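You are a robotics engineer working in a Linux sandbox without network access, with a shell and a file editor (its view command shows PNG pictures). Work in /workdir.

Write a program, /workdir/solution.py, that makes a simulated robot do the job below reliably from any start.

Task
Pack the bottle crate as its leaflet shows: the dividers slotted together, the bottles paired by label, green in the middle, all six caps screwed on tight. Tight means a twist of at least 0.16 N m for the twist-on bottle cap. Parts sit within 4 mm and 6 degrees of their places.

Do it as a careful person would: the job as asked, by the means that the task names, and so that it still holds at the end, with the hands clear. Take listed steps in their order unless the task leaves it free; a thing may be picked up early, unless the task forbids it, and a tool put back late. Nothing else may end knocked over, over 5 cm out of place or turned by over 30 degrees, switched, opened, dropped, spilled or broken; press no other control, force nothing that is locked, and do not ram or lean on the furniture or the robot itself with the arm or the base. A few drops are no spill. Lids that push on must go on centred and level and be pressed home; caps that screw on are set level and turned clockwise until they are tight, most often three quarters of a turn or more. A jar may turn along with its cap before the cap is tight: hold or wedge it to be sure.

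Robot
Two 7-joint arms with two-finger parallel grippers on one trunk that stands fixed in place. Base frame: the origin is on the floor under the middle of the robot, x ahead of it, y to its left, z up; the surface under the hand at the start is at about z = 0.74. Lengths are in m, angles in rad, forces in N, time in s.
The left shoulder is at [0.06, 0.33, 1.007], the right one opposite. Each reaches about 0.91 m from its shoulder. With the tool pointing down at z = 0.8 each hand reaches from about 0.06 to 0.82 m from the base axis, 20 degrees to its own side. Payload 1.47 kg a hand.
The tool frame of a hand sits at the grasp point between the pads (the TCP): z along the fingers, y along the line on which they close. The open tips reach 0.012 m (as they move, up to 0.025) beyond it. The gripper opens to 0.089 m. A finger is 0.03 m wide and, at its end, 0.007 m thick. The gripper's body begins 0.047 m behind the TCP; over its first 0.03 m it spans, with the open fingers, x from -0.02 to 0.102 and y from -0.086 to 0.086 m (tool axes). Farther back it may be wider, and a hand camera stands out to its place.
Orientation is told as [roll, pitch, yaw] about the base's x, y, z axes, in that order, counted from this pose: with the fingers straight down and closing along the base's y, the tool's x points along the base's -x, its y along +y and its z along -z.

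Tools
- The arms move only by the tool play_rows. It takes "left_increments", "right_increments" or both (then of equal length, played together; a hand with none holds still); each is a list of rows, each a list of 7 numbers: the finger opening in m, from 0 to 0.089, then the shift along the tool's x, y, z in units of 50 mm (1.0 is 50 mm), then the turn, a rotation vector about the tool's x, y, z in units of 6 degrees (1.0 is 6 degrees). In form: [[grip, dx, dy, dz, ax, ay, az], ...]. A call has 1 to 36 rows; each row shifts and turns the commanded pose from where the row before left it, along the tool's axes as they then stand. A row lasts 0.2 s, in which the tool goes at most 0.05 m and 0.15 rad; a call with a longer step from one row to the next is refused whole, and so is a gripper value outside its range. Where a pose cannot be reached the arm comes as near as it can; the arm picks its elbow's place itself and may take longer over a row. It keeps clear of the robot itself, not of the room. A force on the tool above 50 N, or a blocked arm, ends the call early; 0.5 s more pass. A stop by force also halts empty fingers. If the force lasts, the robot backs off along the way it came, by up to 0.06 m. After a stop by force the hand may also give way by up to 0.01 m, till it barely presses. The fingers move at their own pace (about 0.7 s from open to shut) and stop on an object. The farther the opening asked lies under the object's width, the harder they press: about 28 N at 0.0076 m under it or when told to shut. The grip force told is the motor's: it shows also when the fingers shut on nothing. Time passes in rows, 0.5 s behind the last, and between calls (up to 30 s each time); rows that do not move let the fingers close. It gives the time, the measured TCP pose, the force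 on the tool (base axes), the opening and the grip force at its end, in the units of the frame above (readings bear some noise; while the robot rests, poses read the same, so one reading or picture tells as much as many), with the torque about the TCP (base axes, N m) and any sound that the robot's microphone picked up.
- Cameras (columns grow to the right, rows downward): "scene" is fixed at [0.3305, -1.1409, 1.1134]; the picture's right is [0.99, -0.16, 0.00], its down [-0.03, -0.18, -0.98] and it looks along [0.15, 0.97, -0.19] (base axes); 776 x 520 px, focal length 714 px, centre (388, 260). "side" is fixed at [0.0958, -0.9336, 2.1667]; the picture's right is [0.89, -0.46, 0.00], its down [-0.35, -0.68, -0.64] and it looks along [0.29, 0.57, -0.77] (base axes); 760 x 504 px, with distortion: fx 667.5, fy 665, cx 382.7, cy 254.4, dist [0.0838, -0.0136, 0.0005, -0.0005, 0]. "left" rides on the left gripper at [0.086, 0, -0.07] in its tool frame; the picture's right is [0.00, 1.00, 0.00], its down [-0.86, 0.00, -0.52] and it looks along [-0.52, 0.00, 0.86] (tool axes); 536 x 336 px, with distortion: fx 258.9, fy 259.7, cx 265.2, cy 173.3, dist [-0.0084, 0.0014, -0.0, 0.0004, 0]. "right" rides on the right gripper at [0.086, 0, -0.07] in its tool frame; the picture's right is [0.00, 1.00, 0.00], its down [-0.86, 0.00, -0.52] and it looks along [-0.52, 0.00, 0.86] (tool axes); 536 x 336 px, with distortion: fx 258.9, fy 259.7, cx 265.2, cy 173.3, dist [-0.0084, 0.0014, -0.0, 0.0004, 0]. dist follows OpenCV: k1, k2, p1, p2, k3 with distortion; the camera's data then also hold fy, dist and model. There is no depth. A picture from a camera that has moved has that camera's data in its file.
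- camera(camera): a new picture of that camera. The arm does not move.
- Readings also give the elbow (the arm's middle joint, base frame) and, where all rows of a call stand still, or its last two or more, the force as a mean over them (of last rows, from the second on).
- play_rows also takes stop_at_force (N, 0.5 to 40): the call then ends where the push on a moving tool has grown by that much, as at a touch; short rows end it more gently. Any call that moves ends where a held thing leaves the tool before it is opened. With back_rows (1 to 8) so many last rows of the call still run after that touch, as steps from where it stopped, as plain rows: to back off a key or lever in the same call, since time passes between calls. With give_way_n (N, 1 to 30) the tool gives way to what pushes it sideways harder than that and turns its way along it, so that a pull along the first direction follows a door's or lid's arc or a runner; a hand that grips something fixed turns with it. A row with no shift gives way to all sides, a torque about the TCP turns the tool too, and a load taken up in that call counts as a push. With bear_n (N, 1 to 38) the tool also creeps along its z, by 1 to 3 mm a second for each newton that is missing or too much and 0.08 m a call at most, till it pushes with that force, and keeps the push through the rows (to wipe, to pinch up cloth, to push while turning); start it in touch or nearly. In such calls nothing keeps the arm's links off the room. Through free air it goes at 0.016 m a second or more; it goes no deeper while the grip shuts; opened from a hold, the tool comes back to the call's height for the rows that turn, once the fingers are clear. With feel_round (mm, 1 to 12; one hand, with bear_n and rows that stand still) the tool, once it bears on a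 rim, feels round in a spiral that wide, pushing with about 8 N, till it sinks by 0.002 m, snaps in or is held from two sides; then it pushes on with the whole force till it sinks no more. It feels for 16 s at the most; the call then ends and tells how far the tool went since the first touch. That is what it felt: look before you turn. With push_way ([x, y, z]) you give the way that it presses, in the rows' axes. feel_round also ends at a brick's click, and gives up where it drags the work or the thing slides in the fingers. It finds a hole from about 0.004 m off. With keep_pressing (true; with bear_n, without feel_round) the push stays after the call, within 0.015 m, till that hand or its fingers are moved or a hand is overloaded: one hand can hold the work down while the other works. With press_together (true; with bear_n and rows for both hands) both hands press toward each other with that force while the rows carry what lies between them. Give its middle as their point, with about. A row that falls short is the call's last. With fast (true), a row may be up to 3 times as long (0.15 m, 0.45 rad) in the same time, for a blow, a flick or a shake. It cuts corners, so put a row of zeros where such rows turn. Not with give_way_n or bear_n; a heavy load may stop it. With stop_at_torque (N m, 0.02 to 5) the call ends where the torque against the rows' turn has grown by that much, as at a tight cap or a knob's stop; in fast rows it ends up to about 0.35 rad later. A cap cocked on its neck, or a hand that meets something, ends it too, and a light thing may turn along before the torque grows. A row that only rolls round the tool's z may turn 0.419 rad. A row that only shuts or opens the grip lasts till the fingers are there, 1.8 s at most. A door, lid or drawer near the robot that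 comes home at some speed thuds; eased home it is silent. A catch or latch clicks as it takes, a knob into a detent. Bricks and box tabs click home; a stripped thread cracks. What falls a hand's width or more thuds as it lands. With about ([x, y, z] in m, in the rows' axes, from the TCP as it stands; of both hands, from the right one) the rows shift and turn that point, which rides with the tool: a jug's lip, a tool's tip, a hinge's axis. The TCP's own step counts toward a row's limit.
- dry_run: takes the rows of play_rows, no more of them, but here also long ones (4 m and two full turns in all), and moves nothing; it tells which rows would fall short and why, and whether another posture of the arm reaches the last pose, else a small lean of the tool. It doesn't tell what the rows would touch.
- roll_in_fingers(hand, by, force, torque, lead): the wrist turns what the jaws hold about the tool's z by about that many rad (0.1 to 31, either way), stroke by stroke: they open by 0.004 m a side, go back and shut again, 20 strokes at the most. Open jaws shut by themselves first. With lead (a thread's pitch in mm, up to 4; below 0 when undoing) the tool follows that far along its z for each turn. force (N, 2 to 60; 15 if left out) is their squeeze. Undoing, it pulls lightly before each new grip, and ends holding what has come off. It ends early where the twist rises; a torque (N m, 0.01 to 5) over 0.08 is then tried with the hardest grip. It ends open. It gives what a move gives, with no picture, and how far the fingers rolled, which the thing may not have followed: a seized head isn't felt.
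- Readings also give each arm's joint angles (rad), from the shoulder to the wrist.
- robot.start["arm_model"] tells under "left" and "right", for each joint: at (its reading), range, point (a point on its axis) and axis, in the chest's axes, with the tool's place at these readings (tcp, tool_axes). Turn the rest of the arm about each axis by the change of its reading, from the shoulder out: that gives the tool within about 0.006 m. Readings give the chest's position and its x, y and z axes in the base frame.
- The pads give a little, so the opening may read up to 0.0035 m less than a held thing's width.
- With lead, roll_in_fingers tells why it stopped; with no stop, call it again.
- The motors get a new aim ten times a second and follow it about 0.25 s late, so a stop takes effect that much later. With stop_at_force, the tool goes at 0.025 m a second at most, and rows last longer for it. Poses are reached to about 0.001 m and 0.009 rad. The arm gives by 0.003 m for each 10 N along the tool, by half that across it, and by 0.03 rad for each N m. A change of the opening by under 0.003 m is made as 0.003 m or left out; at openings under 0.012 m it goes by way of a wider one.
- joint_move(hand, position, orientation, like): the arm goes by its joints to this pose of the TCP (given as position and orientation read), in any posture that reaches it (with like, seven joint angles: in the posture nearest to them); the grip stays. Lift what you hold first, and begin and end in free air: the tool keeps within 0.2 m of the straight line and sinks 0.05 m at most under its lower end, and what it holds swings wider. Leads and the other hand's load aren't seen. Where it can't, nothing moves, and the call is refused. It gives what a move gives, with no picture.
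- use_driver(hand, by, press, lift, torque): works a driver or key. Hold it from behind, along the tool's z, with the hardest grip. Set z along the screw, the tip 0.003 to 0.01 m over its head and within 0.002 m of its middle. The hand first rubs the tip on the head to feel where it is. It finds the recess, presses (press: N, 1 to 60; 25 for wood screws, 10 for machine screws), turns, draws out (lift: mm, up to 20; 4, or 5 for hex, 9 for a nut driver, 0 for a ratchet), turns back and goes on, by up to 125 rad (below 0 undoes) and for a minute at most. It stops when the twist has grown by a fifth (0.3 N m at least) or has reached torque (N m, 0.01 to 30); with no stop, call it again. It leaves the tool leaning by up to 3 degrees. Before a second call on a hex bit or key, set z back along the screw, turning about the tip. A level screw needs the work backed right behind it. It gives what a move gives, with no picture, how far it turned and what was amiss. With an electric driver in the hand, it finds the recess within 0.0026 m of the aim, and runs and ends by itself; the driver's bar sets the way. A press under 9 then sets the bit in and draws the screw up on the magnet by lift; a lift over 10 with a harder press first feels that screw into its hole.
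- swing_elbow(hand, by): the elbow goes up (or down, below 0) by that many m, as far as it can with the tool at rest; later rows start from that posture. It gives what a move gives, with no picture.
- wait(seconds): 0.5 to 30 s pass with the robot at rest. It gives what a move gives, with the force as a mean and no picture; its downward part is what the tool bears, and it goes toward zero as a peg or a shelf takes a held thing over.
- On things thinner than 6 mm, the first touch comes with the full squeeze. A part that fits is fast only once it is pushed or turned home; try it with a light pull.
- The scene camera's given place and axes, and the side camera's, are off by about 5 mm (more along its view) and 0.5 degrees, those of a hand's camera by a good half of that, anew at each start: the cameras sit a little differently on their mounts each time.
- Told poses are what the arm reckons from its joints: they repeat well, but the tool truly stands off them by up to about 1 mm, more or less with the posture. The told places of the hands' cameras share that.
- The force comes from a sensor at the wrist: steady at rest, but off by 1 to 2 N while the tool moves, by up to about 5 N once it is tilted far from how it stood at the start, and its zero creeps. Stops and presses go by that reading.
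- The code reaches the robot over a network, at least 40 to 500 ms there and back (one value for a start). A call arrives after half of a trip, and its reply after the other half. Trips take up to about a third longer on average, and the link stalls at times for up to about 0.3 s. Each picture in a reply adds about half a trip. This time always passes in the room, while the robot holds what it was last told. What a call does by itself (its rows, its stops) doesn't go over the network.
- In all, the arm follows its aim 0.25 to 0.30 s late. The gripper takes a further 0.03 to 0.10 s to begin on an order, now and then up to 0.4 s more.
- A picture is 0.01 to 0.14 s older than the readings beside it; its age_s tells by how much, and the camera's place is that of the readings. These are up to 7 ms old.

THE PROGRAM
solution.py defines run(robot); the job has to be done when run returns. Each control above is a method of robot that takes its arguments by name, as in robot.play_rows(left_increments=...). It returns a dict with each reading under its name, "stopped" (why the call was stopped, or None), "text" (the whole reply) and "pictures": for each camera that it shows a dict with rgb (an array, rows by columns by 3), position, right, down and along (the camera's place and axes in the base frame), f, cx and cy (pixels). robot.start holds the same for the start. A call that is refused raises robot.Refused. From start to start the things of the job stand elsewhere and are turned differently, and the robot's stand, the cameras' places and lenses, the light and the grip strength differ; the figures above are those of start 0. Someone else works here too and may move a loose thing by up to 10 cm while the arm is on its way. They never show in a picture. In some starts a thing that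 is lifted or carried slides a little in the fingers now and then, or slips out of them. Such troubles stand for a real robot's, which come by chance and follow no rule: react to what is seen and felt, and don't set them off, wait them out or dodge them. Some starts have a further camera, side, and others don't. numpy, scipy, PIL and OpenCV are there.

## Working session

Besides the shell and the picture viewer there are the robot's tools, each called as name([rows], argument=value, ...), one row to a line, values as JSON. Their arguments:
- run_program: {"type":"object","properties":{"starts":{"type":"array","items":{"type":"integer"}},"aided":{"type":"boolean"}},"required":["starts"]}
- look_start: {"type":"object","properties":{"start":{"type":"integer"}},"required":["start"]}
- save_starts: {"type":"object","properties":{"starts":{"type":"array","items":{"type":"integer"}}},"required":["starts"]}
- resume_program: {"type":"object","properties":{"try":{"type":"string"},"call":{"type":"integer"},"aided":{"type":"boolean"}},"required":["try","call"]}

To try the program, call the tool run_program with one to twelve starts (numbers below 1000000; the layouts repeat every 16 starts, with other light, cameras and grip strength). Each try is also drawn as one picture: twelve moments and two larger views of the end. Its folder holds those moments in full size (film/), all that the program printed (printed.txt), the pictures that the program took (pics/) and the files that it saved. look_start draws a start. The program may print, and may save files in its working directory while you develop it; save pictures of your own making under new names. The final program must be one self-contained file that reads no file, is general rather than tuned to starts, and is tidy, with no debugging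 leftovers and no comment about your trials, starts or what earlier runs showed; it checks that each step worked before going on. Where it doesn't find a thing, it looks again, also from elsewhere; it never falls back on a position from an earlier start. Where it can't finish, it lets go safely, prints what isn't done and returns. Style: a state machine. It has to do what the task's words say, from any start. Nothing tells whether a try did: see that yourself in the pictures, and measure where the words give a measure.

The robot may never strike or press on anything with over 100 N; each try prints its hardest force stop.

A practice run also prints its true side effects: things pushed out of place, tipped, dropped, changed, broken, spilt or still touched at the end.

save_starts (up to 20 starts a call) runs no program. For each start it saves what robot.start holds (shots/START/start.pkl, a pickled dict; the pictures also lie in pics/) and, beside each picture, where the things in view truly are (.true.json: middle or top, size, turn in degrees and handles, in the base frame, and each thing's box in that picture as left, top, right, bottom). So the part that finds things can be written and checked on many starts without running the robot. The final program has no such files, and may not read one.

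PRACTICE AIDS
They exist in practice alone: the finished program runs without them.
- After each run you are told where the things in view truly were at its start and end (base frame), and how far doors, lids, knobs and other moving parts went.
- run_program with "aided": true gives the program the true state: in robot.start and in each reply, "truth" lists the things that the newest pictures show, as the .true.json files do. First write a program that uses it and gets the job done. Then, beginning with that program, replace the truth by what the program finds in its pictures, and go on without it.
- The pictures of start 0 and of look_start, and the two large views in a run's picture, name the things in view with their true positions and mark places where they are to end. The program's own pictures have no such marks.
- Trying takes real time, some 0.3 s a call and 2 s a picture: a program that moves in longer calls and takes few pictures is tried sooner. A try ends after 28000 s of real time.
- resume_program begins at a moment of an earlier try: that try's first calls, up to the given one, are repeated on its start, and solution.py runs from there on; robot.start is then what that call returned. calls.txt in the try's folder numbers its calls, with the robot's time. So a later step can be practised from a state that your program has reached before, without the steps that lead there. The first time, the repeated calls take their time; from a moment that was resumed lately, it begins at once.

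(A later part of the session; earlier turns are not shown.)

```bash
cd /workdir; ls; wc -l p_*.py solution.py; ls -d */ | head -50
```

```text
bak
bak2
base.py
build.sh
camq.py
capt.py
cover.py
cstat.py
cw.py
data.py
dv.sh
ed.py
ev.py
ev_a.py
ev_b.py
ev_c.py
ev_cal.py
ev_close.py
ev_d.py
ev_dim.py
ev_drop.py
ev_fall.py
ev_fit.py
ev_held.py
ev_insp.py
ev_lev.py
ev_lev2.py
ev_neg.py
ev_r.py
ev_stock.py
ev_sur.py
ev_sur2.py
ev_up.py
ev_up2.py
ev_wb.py
fin.py
iktest.py
kin.py
lg.sh
meas.py
mkprep.py
mont.py
mounts.pkl
moved.py
p_core.py
p_core_old.py
p_dev.py
p_job.py
p_job_old.py
p_truth.py
p_vision.py
p_vision_old.py
pics
plan_test.py
pm.py
prep.py
prep_back.py
prep_div.py
prep_drop.py
relyaw.py
rep.py
runs
shots
solution.py
st.py
start0
t1.py
t2.py
tr.py
util.py
   468 p_core.py
   349 p_core_old.py
    43 p_dev.py
   880 p_job.py
   625 p_job_old.py
    54 p_truth.py
   538 p_vision.py
   367 p_vision_old.py
  1886 solution.py
  5210 total
bak/
bak2/
pics/
runs/
shots/
start0/
```

```bash
cd /workdir; cat p_core.py
```

```text
"""Pack a bottle crate as its leaflet shows: dividers, red, green and blue pair, caps.

The empty crate is set lengthwise where both hands reach every cell.  The right hand fits
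the dividers and the caps, the left hand the bottles.  Each cap is tightened from above
while the other hand holds its bottle from the side.  All places come from the hand cameras.
"""
from collections import Counter
from contextlib import suppress
from dataclasses import dataclass, field, replace
from enum import Enum, IntEnum, auto
from itertools import product

import cv2
import numpy as np
from scipy.spatial.transform import Rotation

# The things, in m and N.
TABLE = 0.74
CRATE_HALF = np.array([0.101, 0.0695])
WALL = 0.008
FLOOR = TABLE + WALL
RIM = TABLE + 0.075
CELL = 0.063
DIVIDERS = {"long divider": 0.184, "short divider": 0.121}
DIVIDER_H, DIVIDER_T = 0.062, 0.003
UPRIGHT = np.cos(0.25)
RACK_HALF = np.array([0.062, 0.06])
RACK_PITCH, RACK_POSTS = 0.042, 0.047
RACK_SLOTS = {1: "long divider", 0: "short divider", -1: "short divider"}
BOTTLE_R, NECK_R, MOUTH_R, LIP = 0.027, 0.0165, 0.0152, 0.0025
LABEL_H = (0.016, 0.091)
BOTTLE_H, NECK_H, BODY_H = 0.148, 0.123, 0.094
CAP_R, CAP_H = 0.02, 0.016
CAP_BASE = FLOOR + 0.1355

# The leaflet's plan, in the crate's frame and in the leaflet's order.
SEATS = [(0.0, 0.0, 0.0), (CELL / 2, 0.0, np.pi / 2), (-CELL / 2, 0.0, np.pi / 2)]
LABELS = {1: "red", 0: "green", -1: "blue"}
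CELLS = [(column, row) for column in LABELS for row in (-1, 1)]

# The robot.
OPEN = 0.089
WRIST_REACH, WRIST_BACK, WRIST_ASIDE = 0.638, 0.247, 0.076
WRIST_ROLL, EASY_ROLL = 2.82, 1.7
CAMERA_TILT = 0.545
REST_POSTURE = [-0.2, 0.1, 0.0, 1.65, 0.0, 1.45, -0.9]
SIDE_POSTURE = [-0.4, 0.3, 0.0, 2.0, 1.3, 1.8, -2.4]
TRAVEL_Z = 0.95
SINK_STEP = 0.016
MARGIN = 0.004
TOOL_DOWN = np.diag([-1.0, 1.0, -1.0])
TIGHT_TWIST = 0.26


class Trouble(Exception):
    """A step did not work as it should."""


# ------------------------------------------------------------------ geometry

def heading(angle):
    return np.array([np.cos(angle), np.sin(angle)])


def wrap(angle, period=2 * np.pi):
    return (angle + period / 2) % period - period / 2


def dist(a, b):
    return float(np.hypot(a[0] - b[0], a[1] - b[1]))


def placed(place, points):
    """Base coordinates of points (2D or 3D) given in the frame of place = (x, y, yaw)."""
    out = np.array(points, float)
    c, s = heading(place[2])
    out[..., :2] = out[..., :2] @ np.array([[c, s], [-s, c]]) + place[:2]
    return out


def within(place, points):
    """The reverse of placed."""
    out = np.array(points, float)
    c, s = heading(place[2])
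    out[..., :2] = (out[..., :2] - place[:2]) @ np.array([[c, -s], [s, c]])
    return out


def raised(pose, height):
    return np.add(pose, [0, 0, height, 0, 0])


def backed(pose, distance):
    """The pose shifted level toward its yaw, which is where the hand leans with a pitch above 0."""
    return np.add(pose, [*(distance * heading(pose[3])), 0, 0, 0])


def lattice(*axes):
    return np.stack(np.meshgrid(*axes, indexing="ij"), -1).reshape(-1, len(axes))


def tool_axes(yaw, pitch, roll=0.0):
    return Rotation.from_euler("xyz", [roll, pitch, yaw]).as_matrix() @ TOOL_DOWN


def block(place, half, top):
    """A solid that stands on the table: x, y, yaw, half sizes, corner radius, top."""
    return (*place, *half, 0.0, top)


def post(xy, radius, top):
    return (xy[0], xy[1], 0.0, 0.0, 0.0, radius, top)


def gaps(points, solids):
    """Distance from each point to the nearest solid; below 0 inside one."""
    out = np.full(points.shape[:-1], 1.0)
    for *place, half_x, half_y, radius, top in solids:
        over = np.abs(within(place, points[..., :2])) - [half_x, half_y]
        flat = np.linalg.norm(np.maximum(over, 0), axis=-1) + np.minimum(over.max(-1), 0) - radius
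        out = np.minimum(out, np.maximum(flat, points[..., 2] - top))
    return out


def tip_reach(opening):
    return 0.025 - 0.013 * (max(opening, 0) / OPEN) ** 2.5


def finger_parts(opening):
    """One finger and its links, in the tool's frame, as convex pieces."""
    tip = tip_reach(opening)
    backs = [0, 0.017, 0.034, 0.038, 0.042, 0.049, 0.056, 0.063, 0.07]
    levels = [lattice([-0.016, 0, 0.016], [opening / 2, opening / 2 + thick], [tip - back])
              for back, thick in zip(backs, np.interp(backs, [0, 0.034, 0.042, 0.07], [0.008, 0.009, 0.02, 0.042]))]
    return [np.vstack(pair) for pair in zip(levels, levels[1:])]


def hand_points(pose, opening):
    """Points on the fingers, their links, the gripper's body and its cameras."""
    parts = [lattice([-0.038, 0, 0.038], np.linspace(-0.052, 0.052, 5), [-0.075, -0.11, -0.15]),
             lattice([0.065, 0.085, 0.105], [-0.022, 0, 0.022], [-0.05, -0.09]),
             lattice([-0.072, -0.05], [-0.022, 0, 0.022], [-0.1, -0.14])]
    parts += [side * piece for piece in finger_parts(opening) for side in ([1, 1, 1], [1, -1, 1])]
    return np.vstack(parts) @ tool_axes(*pose[3:]).T + pose[:3]


# ------------------------------------------------------------------ what is known

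class Stage(IntEnum):
    EMPTY = 0
    BOTTLE = 1
    CAPPED = 2
    TIGHT = 3


def name_of(kind):
    return f"{kind} bottle" if kind in LABELS.values() else kind


@dataclass(eq=False)
class Thing:
    """A loose cap, or a loose bottle named by its label's colour.

    A cap that has fallen may lie raised, and tilted about its middle by a level rotation vector.
    """
    kind: str
    xy: np.ndarray
    base: float = TABLE
    tilt: tuple = (0.0, 0.0)

    def flat(self):
        return self.base == TABLE and not any(self.tilt)

    def on_edge(self):
        return np.hypot(*self.tilt) > 1

    def solid(self):
        radius, height = (CAP_R, CAP_H) if self.kind == "cap" else (BOTTLE_R, BOTTLE_H)
        return post(self.xy, radius, self.base + height + radius * np.sin(np.hypot(*self.tilt)))


@dataclass
class World:
    """Where things stand and how far the job has come.

    A place is (x, y, yaw); that of a dropped divider is its middle, yaw, pitch and roll (0 when upright).
    The extent is the hull of where things first stood, so it lies on the table.  Of the dividers, racked lists
    the slots that hold one; gripped and fitted count those that have come so far.
    """
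    crate: np.ndarray = None
    rack: np.ndarray = None
    dropped: np.ndarray = None
    extent: np.ndarray = None
    racked: list = field(default_factory=lambda: list(RACK_SLOTS))
    gripped: int = 0
    fitted: int = 0
    loose: list = field(default_factory=list)
    stage: dict = field(default_factory=lambda: dict.fromkeys(CELLS, Stage.EMPTY))

    def middle(self, cell, crate=None):
        return placed(self.crate if crate is None else crate, [cell[0] * CELL, cell[1] * CELL / 2])

    def seat(self, index):
        return np.array([*placed(self.crate, SEATS[index][:2]), self.crate[2] + SEATS[index][2]])

    def slot(self, slot):
        return np.array([*placed(self.rack, [slot * RACK_PITCH, 0]), self.rack[2] + np.pi / 2])

    def next_divider(self):
        return list(RACK_SLOTS.values())[self.fitted]

    def note_divider(self, dropped):
        """Note where the next divider is; None means in its slot."""
        self.dropped = dropped
        self.racked = list(RACK_SLOTS)[self.fitted + (dropped is not None):]

    def cells(self, *stages):
        return [cell for cell in CELLS if self.stage[cell] in stages]

    def next_cell(self):
        return min(CELLS, key=self.stage.get)

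    def needs(self, cell):
        """The loose things that a cell still lacks, in their order."""
        return [LABELS[cell[0]], "cap"][self.stage[cell]:]

    def nearest(self, kind, xy):
        """The loose things of a kind, the nearest to xy first."""
        return sorted((thing for thing in self.loose if thing.kind == kind), key=lambda thing: dist(thing.xy, xy))

    def progress(self):
        return self.fitted + sum(self.stage.values())

    def crate_solids(self):
        solids = [block(self.crate, CRATE_HALF, RIM)]
        for cell in self.cells(Stage.BOTTLE, Stage.CAPPED, Stage.TIGHT):
            solids += [post(self.middle(cell), BOTTLE_R, FLOOR + (BODY_H + NECK_H) / 2),
                       post(self.middle(cell), CAP_R, CAP_BASE + CAP_H)]
        return solids

    def rack_solids(self):
        """The rack's plate, which fingertips may graze, its posts and its dividers."""
        solids = [block(self.rack, RACK_HALF, FLOOR - MARGIN)]
        solids += [block((*placed(self.slot(slot), [end, 0]), self.rack[2]), (0.009, 0.008), FLOOR + 0.02)
                   for slot in RACK_SLOTS for end in (-RACK_POSTS, RACK_POSTS)]
        return solids + [block(self.slot(slot), (DIVIDERS[RACK_SLOTS[slot]] / 2, DIVIDER_T), FLOOR + DIVIDER_H)
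                         for slot in self.racked]

    def solids(self, but=None):
        return self.crate_solids() + self.rack_solids() + [t.solid() for t in self.loose if t is not but]


# ------------------------------------------------------------------ arms

class Arm:
    """One arm, with the kind of thing that it carries and its hold on that.

    A pose is (x, y, z, yaw, pitch); yaw counts on past a half turn.  A hold is the pose that the
    tool has while the thing stands upright at the origin, with yaw and y left out: (x, z, pitch).
    """

    def __init__(self, robot, name):
        self.robot, self.name = robot, name
        self.side = 1 if name == "left" else -1
        self.reply = robot.start
        self.shoulder = np.add(robot.start["chest position"], [0.06, 0.33 * self.side, 0])
        self.rest = np.array([0.55, 0.42 * self.side, 1.08, 0.75 * np.pi * self.side, 0])
        self.opening = OPEN
        self.load = self.hold = None
        self.aim = self.frame()
        self.pose = np.array([*self.aim[0], 0, 0])

    def reading(self, key):
        return np.array(self.reply[f"{self.name}_{key}"], float)

    def frame(self):
        """The measured place and axes of the tool."""
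        roll, pitch, yaw = self.reading("orientation")
        return self.reading("position"), tool_axes(yaw, pitch, roll)

    def bearing(self, xy):
        return np.arctan2(xy[1] - self.shoulder[1], xy[0] - self.shoulder[0])

    def easy_yaw(self, xy):
        """The yaw in the middle of the wrist's range over xy."""
        return self.bearing(xy) + self.side * np.pi

    def yaw_range(self, xy):
        return self.easy_yaw(xy) + np.array([-WRIST_ROLL, WRIST_ROLL])

    def yaws(self, xy, yaw, period=2 * np.pi):
        """Those of yaw + k * period that the wrist allows over xy, the nearest first."""
        low, high = self.yaw_range(xy)
        allowed = np.arange(low + (yaw - low) % period, high, period)
        return sorted(allowed, key=lambda a: abs(a - self.pose[3]))

    def spare(self, pose):
        """How much farther the arm could stretch at this pose."""
        axis = tool_axes(*pose[3:])[:, 2]
        offset = np.asarray(pose[:3]) - WRIST_BACK * axis - self.shoulder
        along = offset @ axis
        return WRIST_REACH - np.hypot(along, np.linalg.norm(offset - along * axis) - WRIST_ASIDE)

    def in_reach(self, pose):
        """The pose, drawn toward the shoulder as far as needed."""
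        pose = np.array(pose, float)
        for _ in range(4):
            pose[:2] += min(self.spare(pose), 0) * heading(self.bearing(pose))
        return pose

    def rate(self, pose, opening, solids):
        """How good a pose is: below 0 out of reach or in a thing, higher with more room and less turning."""
        room = gaps(hand_points(pose, opening), solids).min() - MARGIN
        if self.spare(pose) < 0 or room < 0:
            return min(self.spare(pose), room)
        strain = max(abs(pose[3] - self.easy_yaw(pose)) - EASY_ROLL, 0)
        return 1 + min(room, 0.02) - 0.001 * abs(pose[3] - self.pose[3]) - 0.02 * strain

    def play(self, rows, **options):
        rows = [[float(v) for v in (self.opening, *row)] for row in rows]
        for first in range(0, len(rows), 36):
            self.reply = self.robot.play_rows(**{f"{self.name}_increments": rows[first:first + 36]}, **options)
            if self.reply["stopped"]:
                break
        return self.reply["stopped"]

    def adopt(self):
        """Take the measured pose for the commanded one."""
        self.aim = self.frame()
        place, axes = self.aim
        level = axes[:, 1] if axes[2, 2] < -0.3 else np.cross(axes[:, 2], [0, 0, 1])
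        yaw = self.pose[3] + wrap(np.arctan2(-level[0], level[1]) - self.pose[3])
        pitch = np.arctan2(-axes[:2, 2] @ heading(yaw), -axes[2, 2])
        self.pose = np.array([*place, yaw, pitch])

    def error(self):
        place, axes = self.frame()
        return np.linalg.norm(place - self.aim[0]), Rotation.from_matrix(axes.T @ self.aim[1]).magnitude()

    def unroll(self):
        """The rows that bring the fingers' closing line back to the level."""
        axes = tool_axes(*self.pose[3:])
        turn = Rotation.from_matrix(self.aim[1].T @ axes).as_rotvec()
        count = int(np.linalg.norm(turn) / 0.12 + 0.87)
        if count:
            self.aim = self.aim[0], axes
        return [[0, 0, 0, *(turn / count / np.radians(6))] for _ in range(count)]

    def move(self, *poses, step=0.04, touch=None):
        """Go through the poses.  With touch (N), stop at a contact and tell whether there was one."""
        rows = self.unroll()
        for goal in map(self.in_reach, poses):
            start, change = self.pose, goal - self.pose
            only_rolls = np.abs(np.delete(change, 3)).max() < 1e-9 and np.allclose(self.aim[1], tool_axes(*start[3:]))
            count = max(np.linalg.norm(change[:3]) / step, -change[2] / SINK_STEP,
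                        np.hypot(*change[3:]) / (0.4 if only_rolls else 0.13), 1)
            for pose in np.linspace(start, goal, int(np.ceil(count)) + 1)[1:]:
                place, axes = self.in_reach(pose)[:3], tool_axes(*pose[3:])
                turn = Rotation.from_matrix(self.aim[1].T @ axes).as_rotvec()
                rows.append([*((place - self.aim[0]) @ self.aim[1] / 0.05), *(turn / np.radians(6))])
                self.aim = place, axes
            self.pose = goal
        stopped = self.play(rows, **({"stop_at_force": touch} if touch else {}))
        shift, turn = self.error()
        if touch and stopped and "as was asked" in stopped:
            way = change[:3] / max(np.linalg.norm(change[:3]), 1e-9)
            self.pose[:3] += way * (way @ (self.frame()[0] - self.pose[:3]))
            self.aim = self.pose[:3].copy(), self.aim[1]
            return True
        if stopped or shift > 0.008 or turn > 0.06:
            self.adopt()
            raise Trouble(stopped or f"the {self.name} hand fell short by {shift:.3f} m and {turn:.2f} rad")
        return False

    def blocked(self, pose, force):
        """Creep to a pose; tell whether something stops the hand on its way, and again at a second go."""
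        return all(self.move(pose, step=0.005, touch=force) for _ in range(2))

    def land(self, pose, force, step=0.005):
        """Creep down to a pose and slowly on; return how far from its height the hand is stopped, if at all."""
        touched = self.move(*(raised(pose, -depth) for depth in np.linspace(0, 0.01, 6)), step=step, touch=force)
        return abs(self.pose[2] - pose[2]) if touched else np.inf

    def at(self, xy=None, z=None, yaw=None, pitch=None):
        """The commanded pose with some of its parts replaced."""
        new = [*((None, None) if xy is None else xy[:2]), z, yaw, pitch]
        return np.array([old if value is None else value for old, value in zip(self.pose, new)])

    def travel(self, pose, step=0.04):
        """Go up, across with the hand and its load above the bottles, and down."""
        hang = self.hold[1] if self.load else 0.1 * np.sin(self.pose[4]) ** 2
        height = TRAVEL_Z + max(hang - 0.035, 0)
        over = np.array(pose, float)
        over[2] = max(over[2], height)
        way = [self.at(z=height)] if self.pose[2] < height - 0.002 else []
        self.move(*way, over, *([pose] if over[2] > pose[2] else []), step=step)

    def settle(self, pose):
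        """Go to a nearby pose in free air and take out what error remains."""
        self.move(pose, step=0.02)
        for _ in range(2):
            shift, turn = self.error()
            if shift < 0.0009 and turn < 0.008:
                break
            self.aim = self.frame()
            self.move(pose)

    def roll(self, angle, step, **options):
        """Turn clockwise about the tool's axis; tell why it stopped early, if it did."""
        count = int(np.ceil(abs(angle) / step))
        yaw = self.pose[3]
        stopped = self.play([[0, 0, 0, 0, 0, angle / count / np.radians(6)]] * count, **options)
        self.pose[3] = yaw - angle / 2
        self.adopt()
        return stopped

    def jaws(self, opening):
        self.opening = opening
        if self.play([[0] * 6]):
            self.adopt()
        return float(self.reading("grip_width"))

    def twist(self):
        """The torque about the vertical on the resting tool."""
        if self.play([[0] * 6] * 3):
            self.adopt()
        return self.reading("torque")[2]

    def has_bottle(self):
        return self.load in LABELS.values()

    def lean(self, pitch):
        """That pitch, unless a bottle has to be kept upright."""
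        return self.hold[2] if self.has_bottle() else pitch

    def sideways(self):
        return self.pose[4] > 1.25

    def strained(self, winding=1.3):
        """Whether the upper arm has wound farther round than that, or the wrist has flipped."""
        angles = self.reading("joint angles")
        return abs(angles[2]) > winding or angles[5] < 0

    def swing(self, pose, posture):
        """Go to a pose by the joints."""
        self.reply = self.robot.joint_move(hand=self.name, position=[float(v) for v in pose[:3]],
                                           orientation=[0.0, float(pose[4]), float(pose[3])], like=posture)
        self.pose = np.array(pose, float)
        self.adopt()
        if self.reply["stopped"]:
            raise Trouble(self.reply["stopped"])

    def park(self):
        """Get out of the other hand's way and, if the load allows that swing, into an easy posture."""
        if np.linalg.norm(self.pose[:3] - self.rest[:3]) > 0.01:
            try:
                self.travel([*self.rest[:3], np.clip(self.pose[3], *self.yaw_range(self.rest)), self.lean(0)])
            except Trouble:
                if self.has_bottle() or self.pose[2] < TRAVEL_Z + 0.03:
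                    raise
            if not self.has_bottle():
                with suppress(self.robot.Refused):
                    self.swing(self.rest, REST_POSTURE)

    def face_inward(self):
        """Point the fingers level, toward the other hand."""
        self.park()
        self.swing([0.52, 0.33 * self.side, 1.05, np.pi / 2 * self.side, np.pi / 2], SIDE_POSTURE)
```

```bash
cd /workdir; sed -n 1,470p p_job.py
```

```text
# ------------------------------------------------------------------ grips

def hold_at(height, pad, pitch):
    """The hold in which a point of the pads (x and z in the tool) lies on the thing's axis at this height."""
    x, _, z = [0, 0, height] - tool_axes(0, pitch) @ [pad[0], 0, pad[1]]
    return np.array([x, z, pitch])


CRATE_GRIP_Z = RIM - 0.005
DIVIDER_HOLDS = {"long divider": np.array([0, DIVIDER_H + 0.002, 0]),
                 "short divider": np.array([0.028, DIVIDER_H + 0.002, 0])}
CAP_HOLDS = [hold_at(height, (x, 0.023), pitch) for height, x, pitch in
             [(0.004, 0, 0), (0.009, 0, 0), (0.005, 0.003, -0.2), (0.0055, 0.006, -0.38),
              (0.009, -0.003, -0.2), (0.009, -0.002, -0.38), (0.0065, -0.01, 0.6)]]
NECK_HOLDS = [hold_at(NECK_H + 0.001 + 0.003 * np.tan(pitch) ** 2 + 0.01 / np.cos(pitch), (0, 0.014), pitch)
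              for pitch in np.radians(np.arange(20, 61, 5))]
WIDTHS = {"crate": WALL, "cap": 2 * CAP_R, "shoulder": 0.047,
          **dict.fromkeys(DIVIDERS, DIVIDER_T), **dict.fromkeys(LABELS.values(), 2 * NECK_R)}
NUDGES = np.array([(0, 0), (0, 0), (1, 0), (-1, 0), (0, 1), (0, -1)])


def grip_pose(xy, base, yaw, hold):
    """The pose with that hold on a thing that stands at xy, on the height base."""
    return np.array([*(xy[:2] + hold[0] * heading(yaw)), base + hold[1], yaw, hold[2]])


def best_grip(arm, thing, hold, solids):
    """The roomiest pose with that hold on a cap or bottle from which it can be lifted, or None."""
    if thing.kind != "cap":
        yaws, lift = arm.easy_yaw(thing.xy) + np.linspace(-0.6, 0.6, 5), 0.17
    elif thing.on_edge():
        yaws, lift = arm.yaws(thing.xy, np.arctan2(-thing.tilt[0], thing.tilt[1]), np.pi), 0.04
    else:
        yaws, lift = np.linspace(*arm.yaw_range(thing.xy), 48), 0.04
    poses = [grip_pose(thing.xy, thing.base, yaw, hold) for yaw in yaws]
    solids = [solid for solid in solids if gaps(np.append(thing.xy, 0), [solid]) < 0.2]
    rates = [arm.rate(pose, WIDTHS[thing.kind] + 0.014, solids) if arm.spare(raised(pose, lift)) > 0.003 else -1
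             for pose in poses]
    return poses[int(np.argmax(rates))] if max(rates) > 0 else None


def best_hold(arm, stations, solids):
    """The first hold that serves for a cap or bottle at all these stations of its way, or None."""
    for hold in CAP_HOLDS if stations[0].kind == "cap" else NECK_HOLDS:
        if all(best_grip(arm, thing, hold, solids) is not None for thing in stations):
            return hold
    return None


def has(arm, kind):
    """Whether the fingers press on something as wide as this kind of thing."""
    width = WIDTHS[kind]
    return abs(arm.reading("grip_width") - width) < 0.0014 + 0.07 * width and arm.reading("grasp_force") > 5


def still_has(arm, kind):
    if not has(arm, kind):
        raise Trouble(f"the {name_of(kind)} has left the fingers")


def grasp(arm, kind):
    width = arm.jaws(0)
    if not has(arm, kind):
        arm.jaws(min(max(width, WIDTHS[kind]) + 0.014, OPEN))
        raise Trouble(f"the fingers closed to {width:.4f} m, which is no {name_of(kind)}")


def reach_down(arm, pose):
    """Bring the open fingers down around something."""
    arm.settle(raised(pose, 0.034))
    if arm.blocked(pose, 5):
        raise Trouble("the fingers met something on their way down")


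def lift(arm, kind, hold):
    """Raise a gripped thing gently, and make sure that it has come along."""
    arm.load, arm.hold = kind, hold
    arm.move(raised(arm.pose, 0.015), step=0.003)
    still_has(arm, kind)


def let_go(arm, kind):
    """Open the fingers a little and draw them up off the thing."""
    arm.jaws(WIDTHS[kind] + 0.013)
    arm.load = None
    arm.adopt()
    arm.move(raised(arm.pose, 0.04), step=0.02)


def draw_back(arm):
    """Withdraw a hand that points level."""
    arm.move(backed(arm.pose, 0.1), step=0.015)


# ------------------------------------------------------------------ the job

# The points of the table that are looked at from above: a first round, and a second if something is missing.
SURVEYS = [[(0.55, 0.36), (0.8, 0.33), (0.62, 0.1), (0.52, -0.02), (0.74, -0.12), (0.56, -0.28)],
           [(0.42, 0.15), (0.5, 0.5), (0.84, 0.45), (0.8, 0.12),
            (0.62, -0.05), (0.76, -0.32), (0.44, -0.35), (0.44, -0.1)]]


class State(Enum):
    START = auto()
    SURVEY = auto()
    DECIDE = auto()
    SET_CRATE = auto()
    TAKE_DIVIDER = auto()
    PICK_DIVIDER_UP = auto()
    FIT_DIVIDER = auto()
    TAKE_BOTTLE = auto()
    PLACE_BOTTLE = auto()
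    TAKE_CAP = auto()
    TURN_CAP_OVER = auto()
    START_CAP = auto()
    TIGHTEN_CAP = auto()
    INSPECT = auto()
    PUT_DOWN = auto()
    RECOVER = auto()
    DONE = auto()
    GIVE_UP = auto()


class Job:
    """The state machine.  Each state is the method of its name and returns the next state."""

    def __init__(self, robot):
        self.robot = robot
        self.left, self.right = Arm(robot, "left"), Arm(robot, "right")
        self.arms = (self.left, self.right)
        self.eyes = Eyes(robot)
        self.world = World()
        self.troubles = Counter()

    def run(self):
        state = State.START
        while state not in (State.DONE, State.GIVE_UP):
            try:
                state = getattr(self, state.name.lower())()
            except (Trouble, self.robot.Refused, np.linalg.LinAlgError) as trouble:
                print(f"{state.name}: {trouble}")
                state = State.RECOVER
            if state in (State.RECOVER, State.TURN_CAP_OVER):
                self.troubles[self.world.progress()] += 1
                state = state if self.setbacks() < 10 else State.GIVE_UP
        self.finish(state is State.DONE)

    def setbacks(self):
        """How often the present step of the job has gone wrong."""
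        return self.troubles[self.world.progress()]

    # -------------------------------------------------------------- looking

    def other(self, arm):
        return self.right if arm is self.left else self.left

    def carrier(self):
        return next((arm for arm in self.arms if arm.load), None)

    def divider_astray(self):
        return self.world.gripped > self.world.fitted and not self.carrier()

    def use(self, arm, to_carry=False):
        """Clear the other hand away, ease this one's posture (more readily before it takes a load), and return it."""
        self.other(arm).park()
        if arm.strained(0.5 if to_carry else 1.3) and not arm.has_bottle():
            arm.park()
        return arm

    def look_down(self, arm, xy, z, turn=0.0):
        """A picture down on xy, with the tool at height z."""
        yaw = arm.easy_yaw(xy) + turn
        arm.opening = arm.opening if arm.load else OPEN
        arm.travel([*(xy[:2] + 0.07 * heading(yaw)), z, yaw, arm.lean(CAMERA_TILT)])
        return self.eyes.view(arm)

    def home_in(self, arm, hover, see):
        """Go to the pose that hover() gives and look from there, until the thing stays where it is."""
        for _ in range(4):
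            pose = hover()
            arm.travel(pose)
            see(self.eyes.view(arm))
            if dist(pose, hover()) < 0.012:
                return
        raise Trouble("the thing does not stay in one place")

    def see_crate(self, *views):
        self.world.crate = fit_crate(views, self.world).require(0.62, "crate")

    def see_rack(self, *views):
        fits = [fit_rack(views, replace(self.world, racked=self.world.racked[gone:])) for gone in (0, 1)]
        self.world.rack = max(fits, key=lambda one: min(one.support, 0.65)).require(0.55, "rack")

    def see_thing(self, view, thing, spread):
        thing.xy = fit_thing([view], self.world, thing, spread).require(0.35, name_of(thing.kind))

    def see_top(self, views, cell):
        """Where the mouth or the cap of the bottle in a cell is."""
        return fit_top(views, self.world, cell, self.world.stage[cell]).require(0.38, f"bottle's top in cell {cell}")

    def see_hold(self, arm):
        """Show a carried thing's side to the other hand's camera, to see how it sits in the fingers."""
        other = self.other(self.use(arm))
        arm.travel(grip_pose(np.array([0.52, 0]), 0.936, np.pi * arm.side, arm.hold))
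        still_has(arm, arm.load)
        other.opening = OPEN
        other.move([0.52, 0.17 * other.side, 1.015, np.pi / 2 * other.side, 1.35])
        view = self.eyes.view(other)
        other.park()
        fits = [fit_hold(view, arm.frame(), arm.load, arm.hold + change)
                for change in lattice([0], [0, -0.016], [0, -0.2, 0.2, -0.4, 0.4])]
        arm.hold = max(fits, key=lambda one: one.support).require(0.48, f"{name_of(arm.load)} in the fingers")

    def see_cap(self, arm):
        """See with the hand's own camera how it holds its cap, and return that view."""
        view = self.eyes.view(arm)
        held = fit_hold(view, arm.frame(), "cap", CAP_HOLDS[0])
        arm.hold = held.values if held.support > 0.5 else CAP_HOLDS[0]
        return view

    def calibrate(self, survey):
        """Learn how each hand camera sits on its mount, from pictures of the crate all round."""
        for arm in self.arms[::-1]:
            if arm.name in self.eyes.mounts:
                continue
            crate = find_crate(survey[self.left] + survey[self.right], World(), 0.3)
            if crate is None:
                return
            views = [self.look_down(self.use(arm), crate, 0.97, turn) for turn in (-1.0, 1.0)]
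            for turn in (0.4, np.pi / 2, np.pi, 1.5 * np.pi)[::-arm.side]:
                arm.move([*crate[:2], TRAVEL_Z, arm.bearing(crate) + arm.side * turn, 0])
                views.append(self.eyes.view(arm))
            self.eyes.mounts[arm.name] = fit_mount(views + survey[arm], crate)

    def take_stock(self, views):
        """Find everything in the views.  Return what is missing; unless more than caps is, update the world."""
        old = self.world
        world = replace(old, crate=None, rack=None, dropped=None, loose=[], stage=dict(old.stage))
        world.crate = find_crate(views, world, 0.62)
        if world.crate is None or len(self.eyes.mounts) < len(self.arms):
            return {"crate"}
        yaw = old.crate[2] if old.progress() else 0
        world.crate[2] = yaw + wrap(world.crate[2] - yaw, np.pi)
        rack = find_rack(views, world, np.arange(4) * np.pi / 2 if old.rack is None else old.rack[2:])
        world.rack = old.rack if rack is None else rack
        if world.rack is None:
            return {"rack"}
        if self.divider_astray():
            world.note_divider(find_dropped(views, world))
        for cell in world.cells(Stage.CAPPED):
            bare, capped = (fit_top(views, world, cell, stage).support for stage in (Stage.BOTTLE, Stage.CAPPED))
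            if capped < 0.3 and bare > capped + 0.3:
                world.stage[cell] = Stage.BOTTLE
        wanted = Counter(kind for cell in CELLS for kind in world.needs(cell)) - Counter(a.load for a in self.arms)
        for kind in sorted(wanted, key=lambda k: k == "cap"):
            world.loose += find_loose(views, world, kind, wanted[kind])
        missing, cell = wanted - Counter(thing.kind for thing in world.loose), world.next_cell()
        for kind in world.needs(cell)[:1]:
            if missing[kind] and fit_top(views, world, cell, world.stage[cell] + 1).support > 0.4:
                world.stage[cell] = Stage(world.stage[cell] + 1)
                missing[kind] -= 1
        while missing["cap"] and (fallen := find_fallen(views, world)):
            world.loose += fallen
            missing["cap"] -= 1
        if set(+missing) <= {"cap"}:
            if world.extent is None:
                world.extent = cv2.convexHull(np.float32([solid[:2] for solid in world.solids()]))[:, 0]
            self.world = world
        return set(+missing)

    # -------------------------------------------------------------- finding out what to do

    def start(self):
        for arm in self.arms:
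            arm.swing(arm.rest, REST_POSTURE)
        return State.SURVEY

    def survey(self):
        """Look the table over from above, and from more places if something is missing."""
        survey = {arm: [] for arm in self.arms}
        for stations in SURVEYS:
            for x, y in stations:
                arm = self.use(self.left if y > 0 else self.right)
                survey[arm].append(self.look_down(arm, np.array([x, y]), 1.1))
            self.calibrate(survey)
            missing = self.take_stock(survey[self.left] + survey[self.right])
            if not missing:
                return State.DECIDE
        if missing == {"cap"}:
            print("A cap is out of sight; it will be looked for again when it is needed.")
            return State.DECIDE
        raise Trouble(f"not found: {', '.join(map(name_of, missing))}")

    def decide(self):
        world = self.world
        if self.left.load in DIVIDERS or self.right.load in DIVIDERS and self.setbacks() % 4:
            return State.FIT_DIVIDER
        if self.carrier():
            return State.PUT_DOWN
        if world.dropped is not None:
            return State.PICK_DIVIDER_UP
        if max(world.stage.values()) == Stage.EMPTY and self.crate_spare(world.crate) < 0:
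            return State.SET_CRATE
        if world.fitted < len(SEATS):
            return State.TAKE_DIVIDER
        if world.cells(Stage.EMPTY):
            return State.TAKE_BOTTLE
        if world.cells(Stage.CAPPED) and not world.loose:
            return State.TIGHTEN_CAP
        return State.TAKE_CAP if world.cells(Stage.BOTTLE) else State.INSPECT

    # -------------------------------------------------------------- loose things

    def take(self, arm, thing, *onward):
        """Pick a loose cap or bottle up, with a hold that also serves at its onward stations."""
        solids = self.world.solids(but=thing)

        def grip():
            arm.hold = best_hold(arm, [thing, *onward], solids)
            if arm.hold is None:
                raise Trouble(f"the {arm.name} hand cannot get at the {name_of(thing.kind)}")
            return best_grip(arm, thing, arm.hold, solids)

        self.use(arm, to_carry=True).opening = 0.07
        self.home_in(arm, lambda: raised(grip(), 0.16 if thing.kind == "cap" else 0.07),
                     lambda view: self.see_thing(view, thing, 0.014))
        arm.opening = 0.054
        if thing.kind == "cap":
            pose = grip()
            arm.move(raised(pose, 0.16), raised(pose, 0.04), step=0.03)
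            self.see_thing(self.eyes.view(arm), thing, 0.006)
        reach_down(arm, grip_pose(thing.xy, thing.base, arm.pose[3], arm.hold))
        grasp(arm, thing.kind)
        self.world.loose.remove(thing)
        lift(arm, thing.kind, arm.hold)

    def free_spot(self, arm, solids):
        """The arm's load at a roomy place where it can be stood, and where the hand that packs it can take it."""
        kind, extent = arm.load, self.world.extent
        packer, easy = (self.right, CAP_HOLDS[0]) if kind == "cap" else (self.left, NECK_HOLDS[-2])
        spots = lattice(*(np.arange(low, high, 0.01) for low, high in zip(extent.min(0), extent.max(0))))
        spots = spots[[cv2.pointPolygonTest(extent, tuple(spot), False) > 0
                       and all(dist(spot, a.shoulder) < 0.68 and a.side * spot[1] > -0.17 for a in (arm, packer))
                       for spot in spots]]
        room = gaps(np.c_[spots, np.zeros(len(spots))], solids)
        for index in np.argsort(0.04 * np.linalg.norm(spots - arm.pose[:2], axis=1) - np.minimum(room, 0.06))[:200]:
            thing = Thing(kind, spots[index])
            if room[index] > BOTTLE_R + 0.005 and all(best_grip(a, thing, h, solids) is not None
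                                                      for a, h in ((arm, arm.hold), (packer, easy))):
                return thing
        raise Trouble("there is no free place on the table")

    def stand(self, arm, thing):
        """Stand the carried cap or bottle on the table, as that thing."""
        pose = best_grip(arm, thing, arm.hold, self.world.solids())
        arm.travel(raised(pose, 0.17), step=0.03)
        if not arm.blocked(raised(pose, -0.008), 4) or arm.pose[2] > pose[2] + 0.02:
            raise Trouble(f"the {name_of(thing.kind)} has not come down on the table")
        self.world.loose.append(thing)
        let_go(arm, thing.kind)

    def shift(self, thing, keep_free=()):
        """Move a loose thing to a free place, with the hand that gets at it best.  A cap on its edge is tipped over."""
        solids = self.world.solids(but=thing)
        options = [(arm, best_hold(arm, [thing], solids)) for arm in self.arms[::-1 if thing.kind == "cap" else 1]]
        arm, hold = min(options, key=lambda option: np.inf if option[1] is None else abs(option[1][2]))
        if hold is None:
            raise Trouble(f"no hand can get at the {name_of(thing.kind)}")
        self.take(arm, thing)
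        if thing.on_edge():
            arm.hold = CAP_HOLDS[-1]
        self.stand(arm, self.free_spot(arm, solids + list(keep_free)))

    def put_down(self):
        """Return what a hand still carries to the table, or to the rack."""
        for arm in self.arms:
            if arm.load in DIVIDERS and arm is self.right:
                world, slot = self.world, list(RACK_SLOTS)[self.world.fitted]
                self.stand_divider(lambda: world.slot(slot), self.see_rack, narrow=True)
                world.note_divider(None)
            elif arm.load:
                self.stand(self.use(arm), self.free_spot(arm, self.world.solids()))
        return State.DECIDE

    # -------------------------------------------------------------- the crate

    def crate_spare(self, crate):
        """Above 0 where a crate has a long side toward each hand and all its caps can be turned."""
        spares = [arm.spare([*self.world.middle(cell, crate), 0.94, 0, 0])
                  for cell in CELLS for arm in self.arms if arm is self.right or cell[1] < 0]
        return min(*spares, 0.05 * (0.45 - abs(crate[2])), crate[0] - 0.42)

    def in_the_way(self, goal):
        """The caps too near the crate's goal, and the bottles too near its way there."""
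        way = [block(place, CRATE_HALF, RIM) for place in np.linspace(goal, self.world.crate, 6)[:-1]]
        return [thing for thing in self.world.loose
                if (gaps(np.append(thing.xy, 0), way[:1]) < 0.058 if thing.kind == "cap"
                    else gaps(np.append(thing.xy, 0), way) < 0.043)]

    def crate_goal(self):
        """The workable place for the crate that disturbs least and keeps it on the table."""
        world = self.world
        front = world.extent[:, 0].min() - CAP_R

        def cost(crate):
            points = placed(crate, CRATE_FLOOR)
            if self.crate_spare(crate) < 0.005 or gaps(points, world.rack_solids()).min() < 0.012:
                return np.inf
            overhang = max(front - points[:, 0].min(), 0)
            return len(self.in_the_way(crate)) + 60 * overhang + 2 * dist(crate, world.crate) + abs(crate[2])

        goal = min(lattice(np.arange(0.45, 0.6, 0.01), np.arange(-0.12, 0.121, 0.015), [-0.3, -0.15, 0, 0.15, 0.3]),
                   key=cost)
        if cost(goal) == np.inf:
            raise Trouble("there is no workable place for the crate")
        return goal

    def crate_grip(self, goal, others):
        """The best hand, and its pose in the crate's frame, for carrying the crate to the goal by a wall."""
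        crate, (half_x, half_y) = self.world.crate, CRATE_HALF - WALL / 2
        walls = [((0, sign * half_y), 0, 0) for sign in (-1, 1)]
        walls += [((sign * half_x, y), np.pi / 2, 0.5) for sign in (-1, 1) for y in (-0.028, 0.028)]
        options = []
        for arm in self.arms:
            for point, direction, penalty in walls:
                ends = [placed(place, point) for place in (crate, goal)]
                for yaw in np.array(arm.yaws(ends[0], crate[2] + direction, np.pi)) - crate[2]:
                    low, high = arm.yaw_range(ends[1])
                    for pitch in (0, -0.35, 0.35) if low < goal[2] + yaw < high else ():
                        poses = [np.array([*xy, CRATE_GRIP_Z, place[2] + yaw, pitch])
                                 for xy, place in zip(ends, (crate, goal))]
                        rate = min(arm.rate(pose, 0.04, others) for pose in poses)
                        spare = min(arm.spare(raised(pose, 0.1)) for pose in poses)
                        options.append((rate + min(spare, 0.02) - penalty - 0.2 * abs(pitch), arm, (point, yaw, pitch)))
        rate, arm, grip = max(options, key=lambda option: option[0])
        if rate < 0:
            raise Trouble("no hand can get at the crate")
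        return arm, grip

    def set_crate(self):
        world = self.world
        goal = self.crate_goal()
        for thing in self.in_the_way(goal):
            self.shift(thing, [block(goal, CRATE_HALF + 0.025, RIM)])
        others = world.rack_solids() + [thing.solid() for thing in world.loose]
        arm, (point, yaw, pitch) = self.crate_grip(goal, others)

        def grip(crate, height=0.0):
            return np.array([*placed(crate, point), CRATE_GRIP_Z + height, crate[2] + yaw, pitch])

        self.use(arm, to_carry=True).opening = OPEN
        self.home_in(arm, lambda: grip(world.crate, 0.15), self.see_crate)
        arm.opening = 0.04
        reach_down(arm, grip(world.crate))
        grasp(arm, "crate")
        path = np.linspace(world.crate, goal, 9)
        swept = np.vstack([placed(place, CRATE_FLOOR) for place in path])
        height = max([TABLE + CAP_H] + [s[-1] for s in others if gaps(swept, [s]).min() < 0.012]) - TABLE + 0.014
        arm.move(grip(world.crate, 0.015), step=0.003)
        still_has(arm, "crate")
        arm.move(*(grip(place, height) for place in path), grip(goal, 0.03), step=0.02)
        still_has(arm, "crate")
        arm.move(grip(goal, -0.002), step=0.005, touch=6)
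        world.crate = goal
        let_go(arm, "crate")
        self.see_crate(self.look_down(arm, goal, TRAVEL_Z))
        if self.crate_spare(world.crate) < 0:
            raise Trouble("the crate has not come to a workable place")
```

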